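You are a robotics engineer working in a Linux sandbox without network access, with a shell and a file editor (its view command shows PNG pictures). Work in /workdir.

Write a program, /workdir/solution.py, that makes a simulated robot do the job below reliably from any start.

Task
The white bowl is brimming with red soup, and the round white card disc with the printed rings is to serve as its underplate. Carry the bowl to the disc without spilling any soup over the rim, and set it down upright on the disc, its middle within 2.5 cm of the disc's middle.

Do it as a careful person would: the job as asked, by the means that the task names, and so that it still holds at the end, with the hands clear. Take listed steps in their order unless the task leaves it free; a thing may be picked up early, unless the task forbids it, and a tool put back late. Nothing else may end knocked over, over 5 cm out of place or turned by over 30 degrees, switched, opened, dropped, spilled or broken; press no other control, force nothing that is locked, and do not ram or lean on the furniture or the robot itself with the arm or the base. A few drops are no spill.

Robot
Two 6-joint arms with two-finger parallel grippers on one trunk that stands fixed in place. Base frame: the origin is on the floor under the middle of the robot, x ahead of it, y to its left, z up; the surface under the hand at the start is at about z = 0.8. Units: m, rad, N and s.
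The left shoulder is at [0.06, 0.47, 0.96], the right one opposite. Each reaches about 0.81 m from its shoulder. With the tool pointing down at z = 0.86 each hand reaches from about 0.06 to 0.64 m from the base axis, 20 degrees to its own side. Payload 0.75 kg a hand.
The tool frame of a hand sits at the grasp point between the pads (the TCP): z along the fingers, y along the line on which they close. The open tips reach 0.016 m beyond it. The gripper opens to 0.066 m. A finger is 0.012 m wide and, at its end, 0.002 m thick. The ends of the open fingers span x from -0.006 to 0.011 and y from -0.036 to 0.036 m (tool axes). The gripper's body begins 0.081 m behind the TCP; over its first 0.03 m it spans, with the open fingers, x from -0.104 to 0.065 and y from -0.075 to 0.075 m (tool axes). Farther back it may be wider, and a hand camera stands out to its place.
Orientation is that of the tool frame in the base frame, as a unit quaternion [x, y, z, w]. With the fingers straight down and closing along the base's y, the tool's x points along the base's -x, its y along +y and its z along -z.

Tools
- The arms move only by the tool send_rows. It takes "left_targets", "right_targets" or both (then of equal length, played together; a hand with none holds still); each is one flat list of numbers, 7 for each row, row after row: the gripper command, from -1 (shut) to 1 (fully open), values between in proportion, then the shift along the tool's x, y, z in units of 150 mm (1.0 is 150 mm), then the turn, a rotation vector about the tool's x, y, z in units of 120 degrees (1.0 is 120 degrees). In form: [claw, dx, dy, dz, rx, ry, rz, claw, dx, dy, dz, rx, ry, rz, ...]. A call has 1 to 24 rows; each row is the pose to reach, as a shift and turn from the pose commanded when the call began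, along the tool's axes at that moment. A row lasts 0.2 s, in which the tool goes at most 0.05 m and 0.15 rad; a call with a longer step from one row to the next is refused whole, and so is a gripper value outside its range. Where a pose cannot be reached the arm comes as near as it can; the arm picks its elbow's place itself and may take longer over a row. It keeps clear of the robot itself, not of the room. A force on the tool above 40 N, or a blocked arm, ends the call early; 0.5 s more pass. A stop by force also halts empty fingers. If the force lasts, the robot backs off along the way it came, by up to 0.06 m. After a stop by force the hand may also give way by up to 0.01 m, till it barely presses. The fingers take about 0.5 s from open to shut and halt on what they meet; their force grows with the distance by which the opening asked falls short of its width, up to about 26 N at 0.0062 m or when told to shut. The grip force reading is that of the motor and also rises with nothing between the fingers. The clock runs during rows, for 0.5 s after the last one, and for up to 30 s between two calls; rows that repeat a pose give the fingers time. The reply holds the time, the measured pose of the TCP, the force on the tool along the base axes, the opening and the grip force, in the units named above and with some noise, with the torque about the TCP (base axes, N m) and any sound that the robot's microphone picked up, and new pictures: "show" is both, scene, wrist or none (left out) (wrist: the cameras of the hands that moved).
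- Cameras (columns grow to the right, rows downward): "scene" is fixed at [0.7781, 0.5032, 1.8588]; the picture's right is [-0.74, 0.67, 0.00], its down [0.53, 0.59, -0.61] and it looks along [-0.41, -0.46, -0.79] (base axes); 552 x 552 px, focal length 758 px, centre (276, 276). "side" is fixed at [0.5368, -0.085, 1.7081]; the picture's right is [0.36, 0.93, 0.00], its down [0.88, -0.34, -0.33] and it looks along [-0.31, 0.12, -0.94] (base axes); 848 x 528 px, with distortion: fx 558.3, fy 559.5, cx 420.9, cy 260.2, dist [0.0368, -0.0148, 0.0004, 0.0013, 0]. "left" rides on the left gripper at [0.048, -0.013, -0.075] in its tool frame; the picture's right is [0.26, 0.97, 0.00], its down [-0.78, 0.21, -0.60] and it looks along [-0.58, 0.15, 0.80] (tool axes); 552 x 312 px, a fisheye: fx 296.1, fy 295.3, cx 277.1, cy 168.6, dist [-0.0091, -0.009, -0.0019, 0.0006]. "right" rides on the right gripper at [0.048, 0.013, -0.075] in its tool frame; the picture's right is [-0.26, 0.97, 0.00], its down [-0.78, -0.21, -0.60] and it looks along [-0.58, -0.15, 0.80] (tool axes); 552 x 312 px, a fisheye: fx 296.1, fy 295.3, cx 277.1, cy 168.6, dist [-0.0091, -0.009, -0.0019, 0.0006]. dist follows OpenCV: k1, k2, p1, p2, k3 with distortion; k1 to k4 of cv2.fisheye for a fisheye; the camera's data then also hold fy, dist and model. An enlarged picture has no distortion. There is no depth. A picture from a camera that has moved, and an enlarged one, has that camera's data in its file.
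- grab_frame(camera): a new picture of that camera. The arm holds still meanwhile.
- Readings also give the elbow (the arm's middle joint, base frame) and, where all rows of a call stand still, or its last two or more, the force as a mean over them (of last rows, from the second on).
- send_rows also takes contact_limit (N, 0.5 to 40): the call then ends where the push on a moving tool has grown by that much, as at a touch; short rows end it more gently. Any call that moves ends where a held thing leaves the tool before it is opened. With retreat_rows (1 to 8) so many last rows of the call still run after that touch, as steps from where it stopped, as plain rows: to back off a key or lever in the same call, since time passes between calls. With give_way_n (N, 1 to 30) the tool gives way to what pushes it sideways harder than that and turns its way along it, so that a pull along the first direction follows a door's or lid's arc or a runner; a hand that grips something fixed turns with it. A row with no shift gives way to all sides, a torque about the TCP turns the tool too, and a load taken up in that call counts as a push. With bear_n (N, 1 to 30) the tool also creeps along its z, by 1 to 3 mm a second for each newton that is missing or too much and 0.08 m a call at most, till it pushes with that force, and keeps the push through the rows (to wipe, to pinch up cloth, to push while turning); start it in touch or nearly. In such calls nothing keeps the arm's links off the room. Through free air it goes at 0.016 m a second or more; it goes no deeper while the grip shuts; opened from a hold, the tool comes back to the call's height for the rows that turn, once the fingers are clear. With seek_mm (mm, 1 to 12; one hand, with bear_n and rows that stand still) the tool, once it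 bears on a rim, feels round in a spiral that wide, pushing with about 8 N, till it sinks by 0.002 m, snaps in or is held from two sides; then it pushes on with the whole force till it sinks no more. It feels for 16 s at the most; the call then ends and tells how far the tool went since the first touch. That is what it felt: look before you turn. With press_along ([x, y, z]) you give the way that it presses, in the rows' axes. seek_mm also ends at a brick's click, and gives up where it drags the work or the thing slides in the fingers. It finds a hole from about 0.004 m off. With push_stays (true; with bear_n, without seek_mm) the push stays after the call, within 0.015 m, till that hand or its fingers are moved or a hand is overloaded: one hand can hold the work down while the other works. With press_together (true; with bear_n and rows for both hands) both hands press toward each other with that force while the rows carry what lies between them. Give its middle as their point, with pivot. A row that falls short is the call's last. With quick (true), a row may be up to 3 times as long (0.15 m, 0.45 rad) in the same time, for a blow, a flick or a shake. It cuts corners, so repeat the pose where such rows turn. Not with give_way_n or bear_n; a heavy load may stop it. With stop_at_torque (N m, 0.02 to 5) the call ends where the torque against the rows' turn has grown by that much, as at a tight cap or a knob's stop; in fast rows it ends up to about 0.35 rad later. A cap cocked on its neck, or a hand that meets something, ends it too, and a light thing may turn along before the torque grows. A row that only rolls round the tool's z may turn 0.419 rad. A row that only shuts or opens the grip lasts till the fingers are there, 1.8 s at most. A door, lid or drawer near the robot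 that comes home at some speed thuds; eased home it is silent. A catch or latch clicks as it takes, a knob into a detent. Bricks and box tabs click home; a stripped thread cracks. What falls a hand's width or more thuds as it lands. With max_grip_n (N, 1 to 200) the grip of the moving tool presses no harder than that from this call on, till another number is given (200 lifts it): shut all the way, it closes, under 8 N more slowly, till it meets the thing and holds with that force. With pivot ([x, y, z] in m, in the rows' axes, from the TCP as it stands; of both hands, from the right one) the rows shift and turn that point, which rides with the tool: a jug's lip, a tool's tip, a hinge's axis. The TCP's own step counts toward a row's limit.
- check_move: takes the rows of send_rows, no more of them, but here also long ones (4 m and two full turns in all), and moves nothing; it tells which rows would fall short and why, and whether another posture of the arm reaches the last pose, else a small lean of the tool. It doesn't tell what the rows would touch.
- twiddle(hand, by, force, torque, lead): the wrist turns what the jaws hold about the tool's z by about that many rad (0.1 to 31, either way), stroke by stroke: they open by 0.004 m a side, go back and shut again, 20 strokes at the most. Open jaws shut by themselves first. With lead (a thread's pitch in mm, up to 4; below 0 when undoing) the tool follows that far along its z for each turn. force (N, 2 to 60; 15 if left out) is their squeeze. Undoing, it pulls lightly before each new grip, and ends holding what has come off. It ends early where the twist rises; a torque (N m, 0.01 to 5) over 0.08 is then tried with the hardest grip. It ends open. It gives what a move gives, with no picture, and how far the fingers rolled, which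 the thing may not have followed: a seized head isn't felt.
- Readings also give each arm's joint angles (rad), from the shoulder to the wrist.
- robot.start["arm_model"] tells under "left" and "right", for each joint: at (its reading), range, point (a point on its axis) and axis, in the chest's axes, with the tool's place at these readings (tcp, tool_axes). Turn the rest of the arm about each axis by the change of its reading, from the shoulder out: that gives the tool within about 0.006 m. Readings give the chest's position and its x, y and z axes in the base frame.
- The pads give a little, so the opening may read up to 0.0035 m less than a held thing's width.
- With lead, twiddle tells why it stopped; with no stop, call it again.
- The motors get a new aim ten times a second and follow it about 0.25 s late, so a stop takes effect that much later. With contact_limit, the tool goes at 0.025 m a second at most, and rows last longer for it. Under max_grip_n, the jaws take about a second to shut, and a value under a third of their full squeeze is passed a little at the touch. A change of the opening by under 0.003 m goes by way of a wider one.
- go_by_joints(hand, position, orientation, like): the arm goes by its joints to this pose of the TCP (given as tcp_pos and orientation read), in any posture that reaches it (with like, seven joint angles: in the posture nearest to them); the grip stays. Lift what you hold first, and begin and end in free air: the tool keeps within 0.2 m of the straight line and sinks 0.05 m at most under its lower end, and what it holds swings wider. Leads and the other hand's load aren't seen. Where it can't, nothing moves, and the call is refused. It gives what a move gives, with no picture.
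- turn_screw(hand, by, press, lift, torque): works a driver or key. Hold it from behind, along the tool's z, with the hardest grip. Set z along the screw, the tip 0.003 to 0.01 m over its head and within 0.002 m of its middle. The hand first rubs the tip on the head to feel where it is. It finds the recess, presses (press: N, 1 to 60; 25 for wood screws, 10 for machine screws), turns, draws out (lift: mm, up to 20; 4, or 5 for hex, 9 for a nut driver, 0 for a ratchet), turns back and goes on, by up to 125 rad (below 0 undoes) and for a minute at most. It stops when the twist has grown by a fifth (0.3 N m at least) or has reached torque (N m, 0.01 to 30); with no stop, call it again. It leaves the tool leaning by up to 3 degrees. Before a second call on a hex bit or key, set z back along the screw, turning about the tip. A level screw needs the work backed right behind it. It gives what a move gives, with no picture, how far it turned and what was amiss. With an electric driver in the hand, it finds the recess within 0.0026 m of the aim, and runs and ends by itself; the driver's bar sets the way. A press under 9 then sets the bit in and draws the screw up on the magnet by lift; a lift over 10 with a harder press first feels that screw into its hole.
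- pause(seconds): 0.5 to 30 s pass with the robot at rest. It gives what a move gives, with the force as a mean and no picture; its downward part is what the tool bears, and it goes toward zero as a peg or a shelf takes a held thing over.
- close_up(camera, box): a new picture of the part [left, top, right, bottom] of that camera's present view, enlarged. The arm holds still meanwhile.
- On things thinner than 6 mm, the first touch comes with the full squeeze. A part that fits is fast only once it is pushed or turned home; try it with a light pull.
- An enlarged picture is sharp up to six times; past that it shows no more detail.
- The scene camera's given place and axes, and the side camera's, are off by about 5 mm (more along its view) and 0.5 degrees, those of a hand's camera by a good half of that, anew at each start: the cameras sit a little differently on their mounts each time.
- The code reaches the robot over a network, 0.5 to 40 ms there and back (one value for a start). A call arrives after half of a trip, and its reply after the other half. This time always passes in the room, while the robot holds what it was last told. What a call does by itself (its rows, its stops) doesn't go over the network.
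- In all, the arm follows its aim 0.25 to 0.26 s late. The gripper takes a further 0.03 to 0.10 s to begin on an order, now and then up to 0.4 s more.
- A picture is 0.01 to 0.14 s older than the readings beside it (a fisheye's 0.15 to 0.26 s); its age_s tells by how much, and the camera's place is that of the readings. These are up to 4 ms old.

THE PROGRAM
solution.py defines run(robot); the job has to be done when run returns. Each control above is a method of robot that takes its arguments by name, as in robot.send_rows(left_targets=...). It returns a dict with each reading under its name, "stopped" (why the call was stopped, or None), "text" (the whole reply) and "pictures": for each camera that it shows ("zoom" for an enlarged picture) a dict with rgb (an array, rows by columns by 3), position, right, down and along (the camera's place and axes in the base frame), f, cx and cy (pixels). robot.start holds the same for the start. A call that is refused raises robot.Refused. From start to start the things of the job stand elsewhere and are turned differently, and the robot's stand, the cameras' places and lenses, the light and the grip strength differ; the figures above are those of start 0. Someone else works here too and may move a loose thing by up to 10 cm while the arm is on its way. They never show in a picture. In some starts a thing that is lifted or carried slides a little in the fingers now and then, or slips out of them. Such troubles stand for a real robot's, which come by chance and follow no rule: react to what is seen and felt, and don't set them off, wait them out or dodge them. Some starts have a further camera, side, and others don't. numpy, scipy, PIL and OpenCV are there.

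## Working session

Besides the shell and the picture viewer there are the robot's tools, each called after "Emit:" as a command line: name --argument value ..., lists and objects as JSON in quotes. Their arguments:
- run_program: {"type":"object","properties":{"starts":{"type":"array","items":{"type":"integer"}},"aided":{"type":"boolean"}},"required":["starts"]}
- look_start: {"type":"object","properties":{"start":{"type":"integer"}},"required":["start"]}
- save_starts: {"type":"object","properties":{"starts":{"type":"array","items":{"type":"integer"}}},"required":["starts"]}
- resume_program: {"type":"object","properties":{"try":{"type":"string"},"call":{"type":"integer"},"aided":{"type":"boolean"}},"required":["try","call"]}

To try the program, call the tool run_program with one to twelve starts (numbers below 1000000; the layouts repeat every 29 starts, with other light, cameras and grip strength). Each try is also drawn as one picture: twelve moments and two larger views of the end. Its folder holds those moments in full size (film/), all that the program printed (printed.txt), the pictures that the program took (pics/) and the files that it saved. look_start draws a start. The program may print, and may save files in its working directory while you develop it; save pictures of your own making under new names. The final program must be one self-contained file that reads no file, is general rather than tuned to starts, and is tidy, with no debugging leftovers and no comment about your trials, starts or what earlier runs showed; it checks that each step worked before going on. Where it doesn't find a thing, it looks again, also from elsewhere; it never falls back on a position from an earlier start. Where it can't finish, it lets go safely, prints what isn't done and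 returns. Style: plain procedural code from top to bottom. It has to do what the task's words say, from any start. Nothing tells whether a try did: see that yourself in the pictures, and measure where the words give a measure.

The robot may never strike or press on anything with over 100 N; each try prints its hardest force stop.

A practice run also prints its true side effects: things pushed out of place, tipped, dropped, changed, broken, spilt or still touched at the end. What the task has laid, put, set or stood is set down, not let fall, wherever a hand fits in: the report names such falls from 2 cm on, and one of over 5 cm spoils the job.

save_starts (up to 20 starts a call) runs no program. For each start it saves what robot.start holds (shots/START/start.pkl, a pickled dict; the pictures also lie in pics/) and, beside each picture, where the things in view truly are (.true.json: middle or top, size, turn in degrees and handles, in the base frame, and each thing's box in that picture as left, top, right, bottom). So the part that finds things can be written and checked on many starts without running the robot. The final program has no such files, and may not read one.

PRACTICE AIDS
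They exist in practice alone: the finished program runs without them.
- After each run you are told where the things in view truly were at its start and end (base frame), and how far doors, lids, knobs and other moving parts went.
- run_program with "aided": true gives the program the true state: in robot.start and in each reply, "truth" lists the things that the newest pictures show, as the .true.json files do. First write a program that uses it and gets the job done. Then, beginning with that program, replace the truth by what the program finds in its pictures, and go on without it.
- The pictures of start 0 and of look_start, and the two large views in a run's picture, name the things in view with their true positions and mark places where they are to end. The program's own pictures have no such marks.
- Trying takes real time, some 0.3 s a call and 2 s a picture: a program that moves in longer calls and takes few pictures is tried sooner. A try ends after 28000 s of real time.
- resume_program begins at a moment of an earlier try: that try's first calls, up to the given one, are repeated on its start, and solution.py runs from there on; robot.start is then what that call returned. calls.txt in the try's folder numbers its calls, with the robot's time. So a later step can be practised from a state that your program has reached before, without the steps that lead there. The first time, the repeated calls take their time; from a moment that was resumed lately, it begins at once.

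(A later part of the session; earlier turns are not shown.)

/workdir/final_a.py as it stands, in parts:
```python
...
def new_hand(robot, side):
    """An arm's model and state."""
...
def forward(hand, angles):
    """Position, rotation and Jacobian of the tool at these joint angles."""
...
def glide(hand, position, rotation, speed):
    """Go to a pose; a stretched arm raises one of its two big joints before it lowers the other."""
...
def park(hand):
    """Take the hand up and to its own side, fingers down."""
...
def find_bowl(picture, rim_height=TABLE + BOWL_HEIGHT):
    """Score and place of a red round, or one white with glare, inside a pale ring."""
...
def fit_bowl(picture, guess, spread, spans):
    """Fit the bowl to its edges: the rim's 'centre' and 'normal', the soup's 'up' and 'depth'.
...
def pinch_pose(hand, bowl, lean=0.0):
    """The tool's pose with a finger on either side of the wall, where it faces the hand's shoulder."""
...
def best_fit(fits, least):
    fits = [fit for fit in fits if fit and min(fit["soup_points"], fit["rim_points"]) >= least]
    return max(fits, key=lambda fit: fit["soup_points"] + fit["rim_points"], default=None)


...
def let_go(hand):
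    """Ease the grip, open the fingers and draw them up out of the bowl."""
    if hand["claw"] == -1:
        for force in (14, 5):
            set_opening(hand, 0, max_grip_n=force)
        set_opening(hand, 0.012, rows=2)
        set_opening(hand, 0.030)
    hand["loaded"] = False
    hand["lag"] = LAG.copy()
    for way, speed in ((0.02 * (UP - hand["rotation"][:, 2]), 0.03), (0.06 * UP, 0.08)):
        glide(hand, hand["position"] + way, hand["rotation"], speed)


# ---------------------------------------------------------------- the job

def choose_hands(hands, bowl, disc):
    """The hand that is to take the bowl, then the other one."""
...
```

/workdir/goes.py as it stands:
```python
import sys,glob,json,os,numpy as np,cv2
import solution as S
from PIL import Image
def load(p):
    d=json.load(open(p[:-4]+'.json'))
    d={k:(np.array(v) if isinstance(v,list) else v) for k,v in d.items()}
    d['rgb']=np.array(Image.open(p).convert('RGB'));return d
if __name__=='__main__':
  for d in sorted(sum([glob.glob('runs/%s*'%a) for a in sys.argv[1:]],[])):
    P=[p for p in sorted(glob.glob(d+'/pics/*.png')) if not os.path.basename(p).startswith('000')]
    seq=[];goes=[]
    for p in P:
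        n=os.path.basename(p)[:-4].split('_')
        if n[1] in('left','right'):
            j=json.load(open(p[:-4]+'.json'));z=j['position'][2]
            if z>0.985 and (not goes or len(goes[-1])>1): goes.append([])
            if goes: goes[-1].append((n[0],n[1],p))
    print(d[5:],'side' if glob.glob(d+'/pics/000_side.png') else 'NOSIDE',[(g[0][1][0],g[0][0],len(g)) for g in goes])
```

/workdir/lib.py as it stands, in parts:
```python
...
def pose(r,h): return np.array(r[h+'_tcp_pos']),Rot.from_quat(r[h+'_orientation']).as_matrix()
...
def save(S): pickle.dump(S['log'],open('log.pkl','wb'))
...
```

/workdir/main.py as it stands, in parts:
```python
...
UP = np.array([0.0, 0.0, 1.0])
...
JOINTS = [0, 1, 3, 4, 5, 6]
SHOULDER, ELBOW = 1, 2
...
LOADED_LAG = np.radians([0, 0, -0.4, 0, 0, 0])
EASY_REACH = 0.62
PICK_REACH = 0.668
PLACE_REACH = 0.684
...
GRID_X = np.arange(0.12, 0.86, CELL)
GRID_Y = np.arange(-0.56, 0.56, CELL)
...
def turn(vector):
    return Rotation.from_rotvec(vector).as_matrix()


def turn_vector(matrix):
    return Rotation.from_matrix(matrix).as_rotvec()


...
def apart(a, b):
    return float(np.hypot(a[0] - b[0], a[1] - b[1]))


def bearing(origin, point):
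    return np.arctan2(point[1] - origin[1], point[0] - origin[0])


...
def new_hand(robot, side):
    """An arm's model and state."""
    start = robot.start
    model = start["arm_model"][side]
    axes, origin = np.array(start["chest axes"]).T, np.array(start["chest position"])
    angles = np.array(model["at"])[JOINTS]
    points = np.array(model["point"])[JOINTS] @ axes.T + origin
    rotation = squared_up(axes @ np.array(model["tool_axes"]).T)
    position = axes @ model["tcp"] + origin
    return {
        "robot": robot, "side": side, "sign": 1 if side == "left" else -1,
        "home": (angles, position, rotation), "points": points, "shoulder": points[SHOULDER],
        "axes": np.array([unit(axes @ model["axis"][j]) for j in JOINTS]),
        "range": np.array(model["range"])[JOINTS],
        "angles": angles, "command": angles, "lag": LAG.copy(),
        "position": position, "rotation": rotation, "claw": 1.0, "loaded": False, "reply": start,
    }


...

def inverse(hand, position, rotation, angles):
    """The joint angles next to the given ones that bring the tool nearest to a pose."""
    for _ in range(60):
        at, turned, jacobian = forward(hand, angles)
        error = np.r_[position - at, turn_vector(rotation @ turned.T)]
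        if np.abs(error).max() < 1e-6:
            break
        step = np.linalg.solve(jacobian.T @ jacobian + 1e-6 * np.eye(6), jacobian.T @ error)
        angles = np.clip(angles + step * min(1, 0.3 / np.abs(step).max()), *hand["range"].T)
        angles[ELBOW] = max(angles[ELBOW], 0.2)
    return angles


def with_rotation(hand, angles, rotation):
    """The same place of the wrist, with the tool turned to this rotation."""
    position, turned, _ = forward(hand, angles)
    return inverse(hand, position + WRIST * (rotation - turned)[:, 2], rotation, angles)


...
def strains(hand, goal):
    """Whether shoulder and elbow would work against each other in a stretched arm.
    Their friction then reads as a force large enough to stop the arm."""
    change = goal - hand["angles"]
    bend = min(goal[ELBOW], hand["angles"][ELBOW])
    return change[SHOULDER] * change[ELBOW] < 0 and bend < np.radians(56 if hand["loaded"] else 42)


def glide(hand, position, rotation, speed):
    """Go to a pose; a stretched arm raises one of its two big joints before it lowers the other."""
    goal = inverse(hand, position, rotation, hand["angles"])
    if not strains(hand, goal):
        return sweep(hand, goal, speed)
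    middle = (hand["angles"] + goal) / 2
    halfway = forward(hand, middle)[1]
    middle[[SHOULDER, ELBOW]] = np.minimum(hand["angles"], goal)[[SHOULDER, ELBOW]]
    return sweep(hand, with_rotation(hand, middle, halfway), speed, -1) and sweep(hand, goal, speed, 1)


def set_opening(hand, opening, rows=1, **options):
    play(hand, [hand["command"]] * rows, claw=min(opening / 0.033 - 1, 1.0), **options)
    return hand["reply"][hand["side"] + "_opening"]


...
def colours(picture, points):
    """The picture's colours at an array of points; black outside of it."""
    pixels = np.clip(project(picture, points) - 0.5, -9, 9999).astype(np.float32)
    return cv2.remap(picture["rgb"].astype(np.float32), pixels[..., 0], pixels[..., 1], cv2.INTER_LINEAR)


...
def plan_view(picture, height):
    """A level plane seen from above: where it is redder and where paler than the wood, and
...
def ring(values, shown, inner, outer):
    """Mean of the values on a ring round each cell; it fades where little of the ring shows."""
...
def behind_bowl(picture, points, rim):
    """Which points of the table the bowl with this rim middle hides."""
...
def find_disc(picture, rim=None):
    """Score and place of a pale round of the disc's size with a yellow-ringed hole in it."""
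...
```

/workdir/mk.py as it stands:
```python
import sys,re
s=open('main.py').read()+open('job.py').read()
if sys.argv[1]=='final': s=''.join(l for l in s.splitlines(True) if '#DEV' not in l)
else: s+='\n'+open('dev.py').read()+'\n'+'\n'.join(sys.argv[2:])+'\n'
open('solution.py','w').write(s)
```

```bash
cd /workdir && python3 - <<'E'
from PIL import Image,ImageDraw
ns='136 141 155 171 175 187 189 191 195 198 201 204'.split()
W,H=368,208
im=Image.new('RGB',(4*W,3*H))
for i,n in enumerate(ns):
    t=Image.open(f'runs/032_start82/pics/{n}_left.png').crop((0,0,460,260)).resize((W,H));ImageDraw.Draw(t).text((4,4),f'{n}',fill='yellow');im.paste(t,(i%4*W,i//4*H))
im.save('v/s82.png')
E
sed -n 148,185p runs/032_start82/calls.txt | tr '\n' ';'; echo; ls runs/032_start82/film runs/032_start82/pics | grep -v json | tail -42 | tr '\n' ' '; echo; ls shots | tr '\n' ' '; grep -l "spray" shots/17/pics/*.true.json shots/46/pics/*.true.json 2>/dev/null; sed -n 135,170p runs/032_start75/calls.txt | tr '\n' ';'
```

```text
148 179.5 s send_rows;149 179.5 s grab_frame;150 182.5 s send_rows;151 185.4 s send_rows;152 185.4 s grab_frame;153 187.1 s send_rows;154 189.3 s send_rows;155 194.3 s send_rows;156 195.2 s send_rows;157 196.1 s send_rows;158 197.0 s send_rows;159 197.9 s send_rows;160 198.9 s send_rows;161 199.8 s send_rows;162 200.7 s send_rows;163 200.7 s grab_frame;164 201.8 s send_rows;165 201.8 s grab_frame;166 202.9 s send_rows;167 202.9 s grab_frame;168 205.9 s send_rows;169 206.8 s send_rows;170 206.9 s grab_frame;171 208.8 s send_rows;172 209.7 s send_rows;173 209.8 s grab_frame;174 211.7 s send_rows;175 212.7 s send_rows;176 212.7 s grab_frame;177 214.7 s send_rows;178 215.6 s send_rows;179 215.6 s grab_frame;180 217.6 s send_rows;181 218.5 s send_rows;182 218.5 s grab_frame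;183 218.6 s grab_frame;184 218.9 s grab_frame;185 222.3 s send_rows;
126_left.png 127_scene.png 128_side.png 131_left.png 132_scene.png 133_side.png 136_left.png 137_scene.png 138_side.png 141_left.png 143_left.png 145_left.png 149_left.png 152_left.png 155_left.png 165_scene.png 166_side.png 169_left.png 171_left.png 175_left.png 187_left.png 189_left.png 191_left.png 195_left.png 198_left.png 201_left.png 204_left.png 208_left.png 209_scene.png 210_side.png 213_left.png 214_scene.png 215_side.png 218_left.png 219_scene.png 220_side.png 223_left.png 226_left.png 229_left.png 233_left.png 242_scene.png 243_side.png 
0 1 10 11 12 13 14 15 16 17 18 19 2 20 21 22 23 24 25 26 27 28 29 3 30 31 32 33 34 35 36 37 38 39 4 5 6 7 8 9 135 158.8 s grab_frame;136 158.9 s grab_frame;137 159.2 s grab_frame;138 162.1 s send_rows;139 165.1 s send_rows;140 166.0 s send_rows;141 166.1 s grab_frame;142 166.1 s grab_frame;143 166.5 s grab_frame;144 168.8 s send_rows;145 169.7 s send_rows;146 169.7 s grab_frame;147 171.7 s send_rows;148 172.7 s send_rows;149 172.7 s grab_frame;150 174.7 s send_rows;151 175.7 s send_rows;152 175.7 s grab_frame;153 177.7 s send_rows;154 178.6 s send_rows;155 178.7 s grab_frame;156 180.0 s send_rows;157 180.7 s send_rows;158 181.8 s send_rows;159 182.8 s send_rows;160 185.3 s send_rows;161 187.4 s send_rows;162 189.8 s send_rows;163 191.7 s send_rows;164 197.1 s send_rows;165 202.0 s send_rows;166 206.6 s send_rows;167 210.1 s send_rows;168 213.9 s send_rows;169 213.9 s grab_frame;170 214.3 s grab_frame;
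```

View /workdir/v/s82.png

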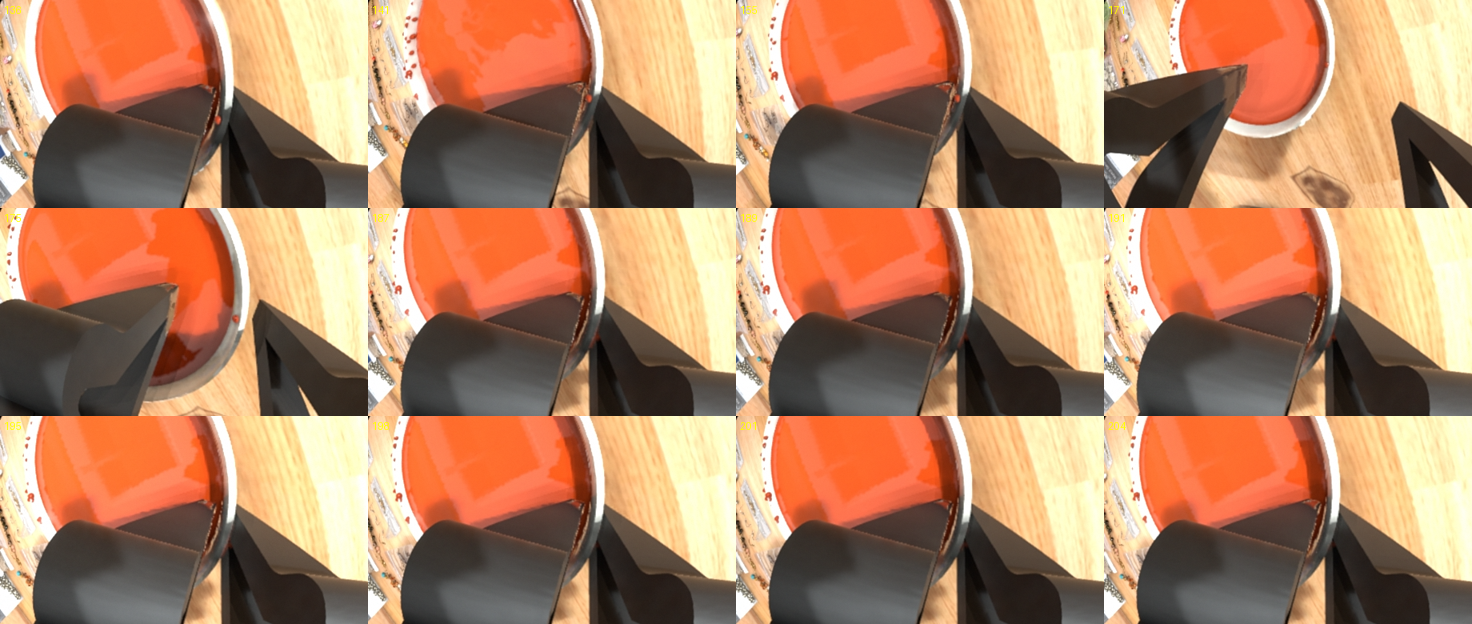

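```bash
cd /workdir && cp solution.py final_a.py && printf 'def run(robot):\n    robot.grab_frame(camera="left")\n' > solution.py && cat > seat3.py <<'E'
import sys,glob,os,numpy as np,solution_a as S
from goes import load
# rim height over its standing height (mm), picture by picture; '!' where the bowl went down in the fingers
for d in sorted(sum([glob.glob('runs/%s*'%a) for a in sys.argv[1:]],[])):
    o=[];rel=None
    for p in sorted(glob.glob(d+'/pics/*.png')):
        n=os.path.basename(p)[:-4].split('_')
        if n[0]=='000' or n[1] not in('left','right'): continue
        P=load(p);A=np.stack([P['right'],P['down'],P['along']],1)
        if P['position'][2]>0.985: o.append('\n   '+n[1][0]+n[0]+':');rel=None;k=0;floor=None;continue
        k+=1
        if rel is None or k<3:
            sc,c=S.find_bowl(P)
            if sc>0.3 or rel is None: last=c
            g={'centre':last,'normal':S.UP,'up':S.UP,'depth':S.SOUP_DEPTH}
        else: g={'centre':P['position']+A@rel[0],'normal':A@rel[1],'up':A@rel[1],'depth':S.SOUP_DEPTH}
        f=S.best_fit([S.fit_bowl(P,g,sp,sn) for sp,sn in(((0.003,0.02,0.05,1e-4),(0.012,0.005,0.002)),((0.015,0.08,0.05,1e-4),(0.02,0.01,0.005,0.002)))],10)
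        if not f: o.append('?');continue
        last=f['centre'];new=(A.T@(f['centre']-P['position']),A.T@f['normal'])
        if k==2: floor=last[2]
        if k>2 and floor:
            e=(A@(new[0]-rel[0]))[2]*1e3
            o.append('%.0f'%((last[2]-floor)*1e3)+('!%.0f@%s'%(-e,n[0]) if e<-4 and k>4 else ''))
        rel=new
    print(d[5:],*o,flush=True)
E
cp final_a.py solution_a.py; sed -i 's/^import solution as S/import solution_a as S/' goes.py; python3 seat3.py 031 032
```

```text
031_start60 
   l009: 0 1 2 5 5 11 8 9 11 11 12 8 6 2 1 2
031_start61 
   l009: -1 0 -1!5@022 -0!9@035 -0 0 3 6 9 7 5 8 6 11 10 5 2 2 2
031_start62 
   r009: 0 -1 ? 0!9@036 1 2 3 7 11 6 8 7 1 0 0 
   l098: 1 1 1 3 5 3 5 9 11 11 10 7 2 2 2
031_start63 
   r009: -0 ? -3!8@034 -2 -2 -1 1 3 7 10 10 6 1 -2 -3 -3 
   l099: -1 -0 0 0 1 5 4 4 9 10 11 11 10 8 4 1 1 1
031_start64 
   l009: 0 1 1 2 4 5 9 8 10 8 12 11 9 6 3 2 2 2
031_start65 
   l010: 1 1 2 5 6 ? 1!19@052 1 1 
   l076: -0 0 1 1 2 4 5 8 12 9 12 11 12 11 8 4 3 3
031_start66 
   r008: -1 -0 0 1 5 9 7 6 8 8 1 -1 -2 -1 
   l096: 0 -1 -1 -0 -0 -0 0 3 4 5 8 9 7 8 5 2 0 0 -0
031_start67 
   l009: -0 -1 -1 -0 -0 3 7 8 9 -1!11@063 -1 -1 
   l086: -0 -1 -0 0 2 4 5 -2!12@130 -1 -1 
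   l151: -1 -0 0 1 3 5 7 8 12 10 6 3 1 1 1
031_start68 
   r011: 0 -2 -1 0 3 6 10 7 10 9 7 11 12 11 11 6 17 9 3 2 2 2 -1 -3 -2 -2 -2 -2
031_start69 
   r009: 1 2 5 8 9 7 9 8 7 7 8 7 8 8 3 2 2 2 
   l114: 1 -2 -2 -1 -0 1 2 6 8 11 9 11 7 4 -0 -0 -0
031_start70 
   l009: 2 2 3 5 6 9 -0!11@050 -0 -0 
   l073: 1 0 1 2 4 7 8 8 7 11 10 9 7 4 2 2 2
031_start71 
   l009: 1 1 2 4 5 6 11 9 9 11 11 9 5 5 5
032_start72 
   l010: -1 -1 -1 -0 0 1 3 5 6 6 9 9 8 14 10 6 2 -0 -1 -1
032_start73 
   l010: -0 1 2 3 2 2 5 6 14 9 9 9 11 10 11 7 2 1 1 1
032_start74 
   l009: -1 -2 -2 -2 -0 1 4 3 6 -0!9@059 -1 -1 
   l082: -1 ? -2!8@107 -2 -1 -0 2 1 5 7 12 9 8 4 3 -1 -2 -2
032_start75 
   r009: 0 1 1 1 2 5 7 9 9 -0!12@064 -0 -0 -1 
   l089: 1 1 4 6 5 7 9 6 8 6 9 5 2 2 2
032_start76 
   l009: -0 1 1 1 4 6 9 6 6 9 9 10 5 0 -1 -3 -2 -3
032_start77 
   r008: -1 0 2 6 7 7 -0!8@053 -1 -1 -2 
   r079: -0 1 1 3 7 3 7 7 9 9 11 6 6 4 4 3
032_start78 
   r011: -1 -3 0 3 6 7 8 8 7 8 7 7 8 9 10 9 6 6 3 0 0 0
032_start79 
   l009: 0 1 4 4 5 9 8 7 8 8 8 10 12 6 1 0 0
032_start80 
   r009: 0 -0 2 4 6 5 8 7 4 1 1 1 -0 -0 0 0 
   l097: -0 -0 1 6 9 6 9 10 5 1 1 1
032_start81 
   r009: 1 1 2 5 6 7 7 9 8 9 8 9 6 1 -0 -0 
   l106: 1 2 3 4 10 5 8 10 11 8 3 3 3
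032_start82 
   l009: 1 1 5 7 11 0!15@050 0 1 -0 2 1 0 
   l084: 0 -1 -1 0 2 3 5 6 10 12 7!9@141 6 6 1 1 1 
   l169: 0 0 1 1 1 1 3 7 5 10 6 1 1 0
032_start83 
   r008: -1 -0 1 4 7 8 9 8 8 4 1 -1 -1 -1 
   l097: 0 -0 -0 0 0 3 5 7 11 9 11 12 6 4 2 2 2
```

Emit:
resume_program --try "032_start75" --call 4 --aided true

```text
start 75: the program ran to its end; ended at 8 s after 1 calls; force stops 0; side effects: none; picture: runs/033_start75/film.png
truly, at the start (base frame, m): bead bowl middle [0.518, -0.089, 0.826], turned -76.0 degrees; braiding disc middle [0.629, 0.045, 0.801], turned -89.0 degrees
truly, at the end (base frame, m): bead bowl middle [0.518, -0.089, 0.826], turned -76.0 degrees; braiding disc middle [0.629, 0.045, 0.801], turned -89.0 degrees; spray bottle trigger middle [0.392, 0.575, 1.025], turned to -0.0 degrees (shut 0.0, open 20.0); spray bottle middle [0.355, 0.575, 0.935], turned 180.0 degrees; sponge middle [0.465, 0.575, 0.816]; measuring jug middle [0.385, 0.72, 0.872], turned 110.0 degrees; chasing hammer middle [0.323, -0.747, 0.812], turned 88.0 degrees; gift box lid middle [0.595, 0.305, 0.824], turned -86.0 degrees; silver bangle middle [0.595, 0.48, 0.804], turned -90.0 degrees; steel bench block middle [0.595, -0.52, 0.81], turned -85.0 degrees; gift box middle [0.595, 0.305, 0.815], turned -86.0 degrees; order card middle [0.435, -0.685, 0.8], turned -87.0 degrees; rubber stamp middle [0.59, -0.63, 0.839], turned -10.0 degrees; resin pendant middle [0.663, 0.423, 0.803], turned -30.0 degrees
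truly, parts that move: spray bottle trigger turns from 0 (shut) to 20 (open) degrees: -0 at the start, -0 to -0 on the way, -0 at the end
```

```bash
cd /workdir && cp final_a.py solution.py && cat > path.py <<'E'
import pickle,sys,importlib,numpy as np
S=importlib.import_module(sys.argv[1])
class R: pass
r=R();r.start=pickle.load(open('shots/17/start.pkl','rb'))
trace=[]
def sweep(hand,goal,speed,way=None):
    b=hand['angles']
    for s in np.linspace(0,1,25): trace.append(b+s*(goal-b))
    hand['angles']=goal;hand['position'],hand['rotation'],_=S.forward(hand,goal);return True
S.sweep=sweep
for c in ([0.625,0.043],[0.654,0.106],[0.532,0.005],[0.552,0.164],[0.3,-0.05]):
    h=S.new_hand(r,'left');S.park(h)
    bowl={'centre':np.r_[c,0.853],'normal':S.UP}
    p,Rm=S.pinch_pose(h,bowl);trace.clear()
    S.glide(h,p-0.1*Rm[:,2],Rm,0.1);T0=np.array([S.forward(h,a)[0] for a in trace])
    S.glide(h,p,Rm,0.1)
    for way in (0.02*(S.UP-h['rotation'][:,2]),0.06*S.UP): S.glide(h,h['position']+way,h['rotation'],0.1)
    trace.clear();S.park(h)
    T=np.array([S.forward(h,a)[0] for a in trace])
    for nm,t in(('out',T0),('back',T)): print(c,nm,'len %.2f'%np.linalg.norm(np.diff(t,axis=0),axis=1).sum(),'max y %.3f z %.2f'%(t[:,1].max(),t[:,2].max()),'min z %.2f'%t[:,2].min(),t[::max(len(t)//5,1)].round(2).tolist())
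E
python3 path.py solution_a; python3 - <<'E'
import json,glob
for s in (16,17):
  for f in glob.glob(f'/workdir/shots/{s}/pics/*.true.json'):
    j=json.load(open(f)); j=j if isinstance(j,list) else j.get('things',j)
    for t in j:
        if t['name'] in('bead bowl','braiding disc') and 'scene' in f: print(s,t['name'],t['centre'])
seen=set()
for f in glob.glob('/workdir/shots/*/pics/*.true.json'):
    j=json.load(open(f)); j=j if isinstance(j,list) else j.get('things',j)
    for t in j:
        if 'spray' in t['name'] and t['name'] not in seen: seen.add(t['name']);print(t)
E
```

```text
[0.625, 0.043] out len 1.04 max y 0.420 z 1.42 min z 0.94 [[0.33, 0.42, 1.1], [0.35, 0.39, 1.26], [0.3, 0.38, 1.39], [0.37, 0.32, 1.37], [0.52, 0.18, 1.18]]
[0.625, 0.043] back len 1.44 max y 0.700 z 1.38 min z 0.87 [[0.46, 0.16, 0.87], [0.52, 0.28, 1.07], [0.44, 0.58, 1.31], [0.42, 0.55, 1.38], [0.42, 0.35, 1.22]]
[0.654, 0.106] out len 0.92 max y 0.420 z 1.39 min z 0.94 [[0.33, 0.42, 1.1], [0.37, 0.39, 1.25], [0.34, 0.37, 1.36], [0.41, 0.32, 1.34], [0.55, 0.22, 1.16]]
[0.654, 0.106] back len 1.04 max y 0.420 z 1.41 min z 0.88 [[0.57, 0.16, 0.88], [0.54, 0.23, 1.16], [0.37, 0.34, 1.37], [0.32, 0.38, 1.37], [0.36, 0.39, 1.24]]
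[0.532, 0.005] out len 0.44 max y 0.420 z 1.10 min z 0.94 [[0.33, 0.42, 1.1], [0.39, 0.37, 1.09], [0.44, 0.3, 1.06], [0.47, 0.22, 1.03], [0.48, 0.13, 0.98]]
[0.532, 0.005] back len 0.46 max y 0.420 z 1.10 min z 0.95 [[0.49, 0.05, 0.95], [0.5, 0.14, 1.0], [0.48, 0.23, 1.04], [0.44, 0.31, 1.07], [0.38, 0.38, 1.09]]
[0.552, 0.164] out len 0.31 max y 0.420 z 1.10 min z 0.94 [[0.33, 0.42, 1.1], [0.38, 0.39, 1.08], [0.42, 0.35, 1.05], [0.45, 0.3, 1.01], [0.47, 0.25, 0.98]]
[0.552, 0.164] back len 0.33 max y 0.420 z 1.10 min z 0.95 [[0.5, 0.2, 0.95], [0.48, 0.25, 0.99], [0.45, 0.3, 1.02], [0.42, 0.35, 1.06], [0.37, 0.39, 1.08]]
[0.3, -0.05] out len 0.46 max y 0.420 z 1.10 min z 0.94 [[0.33, 0.42, 1.1], [0.36, 0.35, 1.07], [0.37, 0.27, 1.04], [0.36, 0.18, 1.01], [0.32, 0.09, 0.97]]
[0.3, -0.05] back len 0.48 max y 0.420 z 1.10 min z 0.95 [[0.28, 0.01, 0.95], [0.34, 0.09, 0.99], [0.37, 0.19, 1.02], [0.38, 0.28, 1.06], [0.36, 0.36, 1.08]]
16 bead bowl [0.487, -0.023, 0.826]
16 braiding disc [0.542, 0.008, 0.801]
17 bead bowl [0.518, -0.089, 0.826]
17 braiding disc [0.629, 0.045, 0.801]
{'name': 'spray bottle trigger', 'centre': [0.342, 0.525, 1.025], 'handles': [[0.349, 0.525, 1.02]], 'moves': 'turns', 'axis': [0.0, 1.0, 0.0], 'pivot': [0.338, 0.525, 1.048], 'now': -0.0, 'shut_open': [0.0, 20.0], 'box': [783, 245, 801, 255]}
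{'name': 'spray bottle', 'centre': [0.305, 0.525, 0.935], 'size': [0.111, 0.058, 0.27], 'yaw': -180.0, 'tilt': 0, 'foot_top_z': [0.8, 1.07], 'box': [709, 195, 821, 277]}
```

```bash
cd /workdir && cp main.py main_a.py && cp job.py job_a.py && python3 - <<'E'
s=open('main.py').read()
old=s[s.index('def inverse('):s.index('def with_rotation')]
new='''def inverse(hand, position, rotation, angles):
    """The joint angles next to the given ones that bring the tool nearest to a pose."""
    low, high = hand["range"].T
    for _ in range(60):
        at, turned, jacobian = forward(hand, angles)
        error = np.r_[position - at, turn_vector(rotation @ turned.T)]
        step = np.linalg.lstsq(jacobian, error, rcond=1e-4)[0]
        free = np.where(step < 0, angles > low, angles < high)
        step = np.linalg.lstsq(jacobian * free, error, rcond=1e-4)[0]
        size = np.abs(step).max()
        if size < 1e-6:
            break
        angles = np.clip(angles + step * min(1, 0.3 / size), low, high)
    return angles


'''
s=s.replace(old,new)
s=s.replace('''    position = axes @ model["tcp"] + origin
    return {''','''    position = axes @ model["tcp"] + origin
    limits = np.array(model["range"])[JOINTS]
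    limits[ELBOW, 0] = LEAST_BEND
    return {''').replace('''        "range": np.array(model["range"])[JOINTS],
''','''        "range": limits,
''').replace('''EASY_REACH = 0.62
''','''LEAST_BEND = 0.2          # the elbow is never quite straight
EASY_REACH = 0.62
''')
old=s[s.index('def glide('):s.index('def set_opening')]
new='''def travel(hand, goal, speed):
    """Go to joint angles; a stretched arm raises one of its two big joints before it lowers the other."""
    if not strains(hand, goal):
        return sweep(hand, goal, speed)
    middle = (hand["angles"] + goal) / 2
    if abs(goal[ELBOW] - hand["angles"][ELBOW]) > np.radians(25):
        return travel(hand, middle, speed) and travel(hand, goal, speed)
    halfway = forward(hand, middle)[1]
    middle[[SHOULDER, ELBOW]] = np.minimum(hand["angles"], goal)[[SHOULDER, ELBOW]]
    return sweep(hand, with_rotation(hand, middle, halfway), speed, -1) and sweep(hand, goal, speed, 1)


def glide(hand, position, rotation, speed):
    return travel(hand, inverse(hand, position, rotation, hand["angles"]), speed)


'''
s=s.replace(old,new)
open('main.py','w').write(s)
s=open('job.py').read()
old=s[s.index('    for way, speed in ((0.02'):s.index('\n\n# ---------------------------------------------------------------- the job')]
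new='''    back = turn(UP * bearing(hand["position"], hand["shoulder"]))[:, 0]
    for way, speed in ((0.02 * (UP - hand["rotation"][:, 2]), 0.03), (0.06 * UP + 0.02 * back, 0.08)):
        glide(hand, hand["position"] + way, hand["rotation"], speed)
'''
s=s.replace(old,new)
open('job.py','w').write(s)
E
python3 mk.py final; cp solution.py solution_b.py; cp final_a.py solution.py
cat > path2.py <<'E'
import pickle,sys,importlib,numpy as np
S=importlib.import_module(sys.argv[1])
class R: pass
r=R();r.start=pickle.load(open('shots/17/start.pkl','rb'))
trace=[];n=[0]
def sweep(hand,goal,speed,way=None):
    b=hand['angles'];n[0]+=1
    for s in np.linspace(0,1,9): trace.append(b+s*(goal-b))
    hand['angles']=goal;hand['position'],hand['rotation'],_=S.forward(hand,goal);return True
S.sweep=sweep
out=[]
for side,sg in(('left',1),('right',-1)):
  h=S.new_hand(r,side);S.park(h);print(side,np.degrees(h['range']).round().tolist(),np.degrees(h['angles']).round())
  for b in np.radians([-70,-55,-40,-25]):
    for reach in (0.35,0.45,0.6,0.66,0.69,0.703,0.713,0.73):
        c=h['shoulder'][:2]+reach*np.array([np.cos(b),sg*np.sin(b)])
        h=S.new_hand(r,side);S.park(h);trace.clear();n[0]=0
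        p,Rm=S.pinch_pose(h,{'centre':np.r_[c,0.853],'normal':S.UP})
        for k in(0.1,0.045): S.glide(h,p-k*Rm[:,2],Rm,0.1)
        S.sweep(h,S.inverse(h,p,Rm,h['angles']),0.1);e=np.linalg.norm(h['position']-p);el=np.degrees(h['angles'][2])
        k=len(trace);S.let_go(h);z=h['position'][2]-p[2];S.park(h)
        T=np.array([S.forward(h,a)[0] for a in trace])
        out.append((reach,e*1e3,el,z*1e3,(T[:,1]*sg).max(),T[:,2].max(),(T[:,2].min()-p[2])*1e3,np.linalg.norm(np.diff(T,axis=0),axis=1).sum(),n[0]))
out=np.array(out);np.set_printoptions(suppress=True,precision=2,linewidth=150)
print('reach err elbow rise maxy maxz minz len sweeps')
for x in np.unique(out[:,0]):
    o=out[out[:,0]==x];m=o.max(0);m[[3,6]]=o.min(0)[[3,6]];print(m)
E
python3 path2.py solution_a; python3 path2.py solution_b
```

```text
left [[-175.0, 175.0], [-104.0, 70.0], [2.0, 178.0], [-175.0, 175.0], [-105.0, 126.0], [-175.0, 175.0]] [ 10. -16.  99.   0.  97.  10.]
right [[-175.0, 175.0], [-104.0, 70.0], [2.0, 178.0], [-175.0, 175.0], [-105.0, 126.0], [-175.0, 175.0]] [ 11. -16.  99.   0.  97.  10.]
reach err elbow rise maxy maxz minz len sweeps
[  0.35   0.   141.83  99.23   0.42   1.1   -0.     0.86   6.  ]
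[  0.45   0.   120.75  99.23   0.42   1.1   -0.     0.99   6.  ]
[ 0.6   0.   81.04 99.23  0.42  1.1  -0.    1.24  6.  ]
[ 0.66  0.   57.96 99.23  0.42  1.1  -0.    1.37  6.  ]
[ 0.69  0.   40.74 99.23  0.42  1.42 -0.    1.93  8.  ]
[ 0.7   0.   28.79 26.98  0.79  1.44 -0.    2.87 10.  ]
[  0.71 154.27  11.46 283.28   0.42   1.47  20.     3.27  11.  ]
[  0.73 236.29  11.46 200.     0.83   1.46  20.9    3.9   10.  ]
left [[-175.0, 175.0], [-104.0, 70.0], [11.0, 178.0], [-175.0, 175.0], [-105.0, 126.0], [-175.0, 175.0]] [ 10. -16.  99.   0.  97.  10.]
right [[-175.0, 175.0], [-104.0, 70.0], [11.0, 178.0], [-175.0, 175.0], [-105.0, 126.0], [-175.0, 175.0]] [ 11. -16.  99.   0.  97.  10.]
reach err elbow rise maxy maxz minz len sweeps
[  0.35   0.   141.83  99.23   0.42   1.1    0.     0.86   6.  ]
[  0.45   0.   120.75  99.23   0.42   1.1    0.     0.98   6.  ]
[ 0.6   0.   81.04 99.23  0.42  1.1  -0.    1.22  6.  ]
[ 0.66  0.   57.96 99.23  0.42  1.1  -0.    1.35  6.  ]
[ 0.69  0.   40.74 99.23  0.42  1.1  -0.    1.45  7.  ]
[ 0.7   0.   28.79 99.23  0.42  1.1  -0.    1.76 14.  ]
[ 0.71  2.87 13.87 98.77  0.42  1.11 -0.31  1.95 14.  ]
[ 0.73 24.3  14.21 72.39  0.42  1.18 -1.93  2.13 14.  ]
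```

```bash
cd /workdir && cat > fol.py <<'E'
import sys,glob,os,numpy as np,cv2,solution_b as S
from goes import load
from PIL import Image,ImageDraw
END={60:(513,206,511,206),61:(520,56,517,54),62:(532,117,532,118),63:(499,94,500,96),64:(504,170,503,168),65:(454,121,455,119),66:(508,68,507,70),67:(549,173,549,170),68:(557,-5,556,-3),69:(467,91,467,92),70:(593,153,592,156),71:(482,32,482,30),72:(572,68,574,69),73:(509,98,509,99),74:(532,5,530,-5),75:(625,43,632,43),76:(558,127,559,129),77:(507,38,504,36),78:(494,49,493,49),79:(654,106,650,107),80:(552,51,551,51),81:(553,47,553,46),82:(552,164,555,161),83:(478,107,480,104)}
def dirof(s): return glob.glob('runs/03[12]_start%d'%s)[0]
if __name__=='__main__':
    W=120;im=Image.new('RGB',(12*W,8*W));i=0
    for s in END:
        for j,cam in enumerate(('scene','side')):
            P=load(sorted(glob.glob(dirof(s)+'/pics/*_%s.png'%cam))[-1])
            sc,rim=S.find_bowl(P)
            if sc<0.36: continue
            red,pale,shown,pts=S.plan_view(P,S.DISC_TOP);shown&=~S.behind_bowl(P,pts,rim)
            a=int((rim[0]-S.GRID_X[0])/S.CELL);b=int((rim[1]-S.GRID_Y[0])/S.CELL);sl=np.s_[a-40:a+40,b-40:b+40]
            rgb=S.colours(P,pts)[sl].clip(0,255).astype(np.uint8)
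            m=np.where(shown[sl][...,None],np.repeat(pale[sl][...,None]*255,3,2),[0,0,120]).astype(np.uint8)
            for k,t in enumerate((rgb,m)):
                t=Image.fromarray(t).resize((W,W));ImageDraw.Draw(t).text((2,2),'%d %s'%(s,cam),fill='green');im.paste(t,(i%12*W,(i//12*4+2*j+k)*W))
        i+=1
    im.save('v/cres.png')
E
python3 fol.py
```

```text
(no output)
```

View /workdir/v/cres.png

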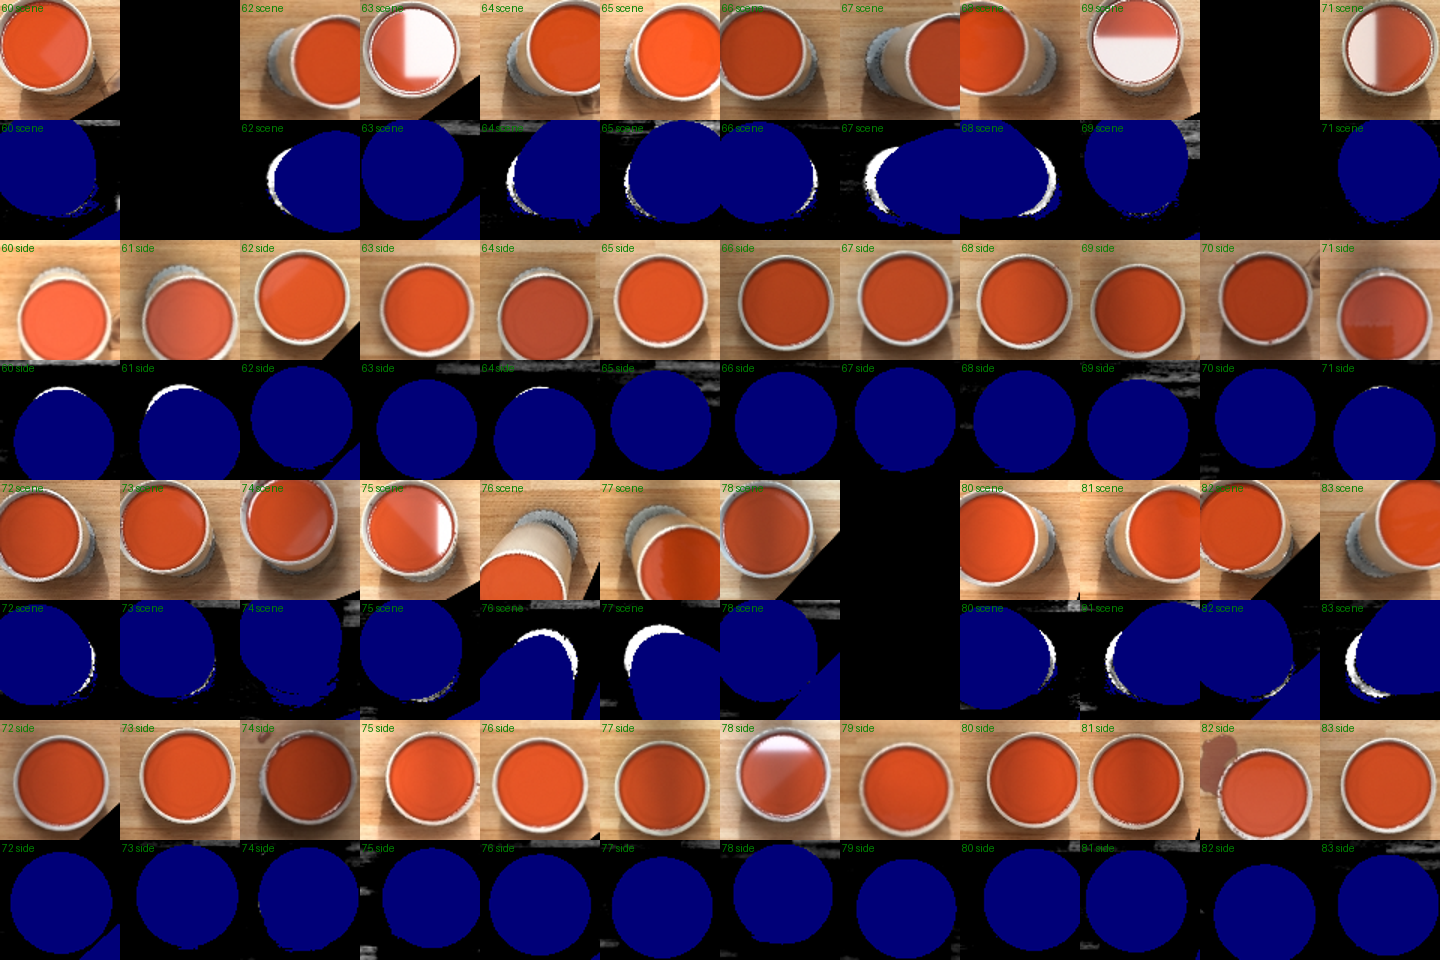

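```bash
cd /workdir && cat > fol2.py <<'E'
import sys,glob,os,numpy as np,solution_b as S,pickle
from goes import load
from fol import END,dirof
def follow(P,rim,last,lam=0.5):
    _,pale,shown,points=S.plan_view(P,S.DISC_TOP)
    shown&=~S.behind_bowl(P,points,rim)
    fit=S.ring((pale-0.5)*shown,np.ones_like(shown),0.016,0.045)
    d=np.linalg.norm(points-last,axis=2)
    sc=np.where(d<0.06,fit-lam*d,-1);top=np.unravel_index(sc.argmax(),sc.shape);old=np.unravel_index(d.argmin(),d.shape)
    return points[top],fit[top],sc[top]-sc[old]
A=[];B=[]
for s in END:
    for cam in('scene','side'):
        last=None;ps=sorted(glob.glob(dirof(s)+'/pics/*_%s.png'%cam))[1:]
        for p in ps:
            P=load(p);final=p==ps[-1]
            sb,rim=S.find_bowl(P,0.851 if final else 0.857);rim=rim if sb>0.36 else None
            sd,disc=S.find_disc(P,rim)
            if sd>0.36: last=disc;continue
            if rim is None or last is None or S.apart(rim,last)>0.11: continue
            n,f,g=follow(P,rim,last);off=S.apart(rim,last)
            A.append((s,cam,os.path.basename(p)[:3],final,off*1e3,S.apart(n,last)*1e3,f,g))
            if off>0.02 and off<0.06:
                n,f,g=follow(P,rim,np.r_[rim[:2],S.DISC_TOP]);B.append((s,cam,os.path.basename(p)[:3],off*1e3,S.apart(n,last)*1e3,S.apart(n,rim)*1e3,f,g))
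pickle.dump((A,B),open('fol.pkl','wb'))
print(len(A),'unmoved; largest gains:')
for a in sorted(A,key=lambda a:-a[-1])[:14]: print('%d %s %s final=%d off %.0f moved %.0f fit %.3f gain %.3f'%a)
print('believed centred, truly off:')
for b in sorted(B,key=lambda b:b[3]): print('%d %s %s off %.0f err %.0f est %.0f fit %.3f gain %.3f'%b)
E
timeout 560 python3 fol2.py
```

```text
150 unmoved; largest gains:
74 scene 135 final=0 off 50 moved 60 fit -0.001 gain 0.093
74 side 136 final=0 off 48 moved 8 fit 0.112 gain 0.048
74 scene 077 final=0 off 22 moved 9 fit -0.005 gain 0.040
74 scene 140 final=0 off 25 moved 7 fit 0.048 gain 0.039
74 side 078 final=0 off 30 moved 9 fit 0.064 gain 0.033
83 scene 186 final=1 off 2 moved 6 fit 0.051 gain 0.028
64 side 071 final=0 off 69 moved 33 fit -0.000 gain 0.027
81 scene 160 final=0 off 4 moved 3 fit 0.111 gain 0.025
65 side 142 final=0 off 38 moved 3 fit 0.126 gain 0.021
81 scene 155 final=0 off 32 moved 3 fit 0.151 gain 0.020
76 side 074 final=0 off 41 moved 2 fit 0.117 gain 0.020
71 side 062 final=0 off 68 moved 3 fit 0.128 gain 0.019
67 scene 205 final=0 off 7 moved 5 fit 0.174 gain 0.018
82 side 210 final=0 off 59 moved 9 fit 0.072 gain 0.017
believed centred, truly off:
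68 side 092 off 22 err 22 est 1 fit 0.000 gain 0.000
74 scene 077 off 22 err 31 est 8 fit 0.000 gain 0.023
74 side 141 off 24 err 24 est 1 fit 0.000 gain 0.000
74 scene 140 off 25 err 7 est 21 fit 0.048 gain 0.062
82 scene 214 off 26 err 1 est 26 fit 0.191 gain 0.162
74 side 078 off 30 err 9 est 36 fit 0.064 gain 0.046
81 side 156 off 31 err 2 est 33 fit 0.097 gain 0.081
75 side 148 off 31 err 2 est 33 fit 0.072 gain 0.055
63 scene 161 off 31 err 2 est 34 fit 0.201 gain 0.185
68 side 085 off 31 err 2 est 34 fit 0.029 gain 0.013
77 side 139 off 32 err 2 est 33 fit 0.033 gain 0.017
81 scene 155 off 32 err 3 est 35 fit 0.151 gain 0.161
82 side 215 off 32 err 33 est 1 fit 0.000 gain 0.000
75 scene 147 off 32 err 1 est 32 fit 0.177 gain 0.164
63 side 162 off 32 err 32 est 1 fit -0.000 gain 0.000
83 scene 154 off 32 err 3 est 35 fit 0.183 gain 0.194
62 scene 153 off 33 err 1 est 34 fit 0.011 gain 0.089
71 side 067 off 33 err 32 est 2 fit 0.000 gain 0.000
71 scene 066 off 34 err 3 est 36 fit 0.172 gain 0.154
66 scene 159 off 34 err 2 est 36 fit 0.248 gain 0.225
64 scene 075 off 34 err 2 est 36 fit 0.136 gain 0.157
64 side 076 off 34 err 32 est 2 fit -0.000 gain 0.003
78 side 090 off 35 err 4 est 38 fit 0.129 gain 0.111
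62 side 154 off 35 err 2 est 36 fit 0.111 gain 0.093
80 side 144 off 35 err 0 est 36 fit 0.041 gain 0.023
69 side 171 off 36 err 3 est 37 fit 0.063 gain 0.045
66 side 160 off 36 err 2 est 38 fit 0.047 gain 0.028
83 side 155 off 36 err 36 est 1 fit -0.000 gain 0.000
82 scene 165 off 36 err 1 est 37 fit 0.258 gain 0.231
61 side 086 off 36 err 33 est 4 fit -0.000 gain 0.019
67 scene 200 off 37 err 1 est 37 fit 0.148 gain 0.212
78 scene 089 off 37 err 1 est 38 fit 0.274 gain 0.251
69 scene 170 off 37 err 2 est 40 fit 0.245 gain 0.220
65 side 142 off 38 err 3 est 41 fit 0.126 gain 0.106
67 side 201 off 38 err 3 est 41 fit 0.109 gain 0.089
70 side 137 off 38 err 2 est 40 fit 0.110 gain 0.091
79 side 083 off 39 err 38 est 1 fit -0.000 gain 0.000
73 side 086 off 39 err 3 est 41 fit 0.108 gain 0.088
65 scene 141 off 40 err 1 est 41 fit 0.020 gain 0.017
72 side 078 off 40 err 2 est 42 fit 0.130 gain 0.110
76 side 074 off 41 err 2 est 42 fit 0.117 gain 0.097
82 side 166 off 45 err 3 est 47 fit 0.068 gain 0.045
74 side 136 off 48 err 8 est 43 fit 0.112 gain 0.091
74 scene 135 off 50 err 61 est 11 fit -0.000 gain 0.024
75 side 142 off 51 err 2 est 53 fit 0.208 gain 0.182
82 side 210 off 59 err 9 est 57 fit 0.072 gain 0.044
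```

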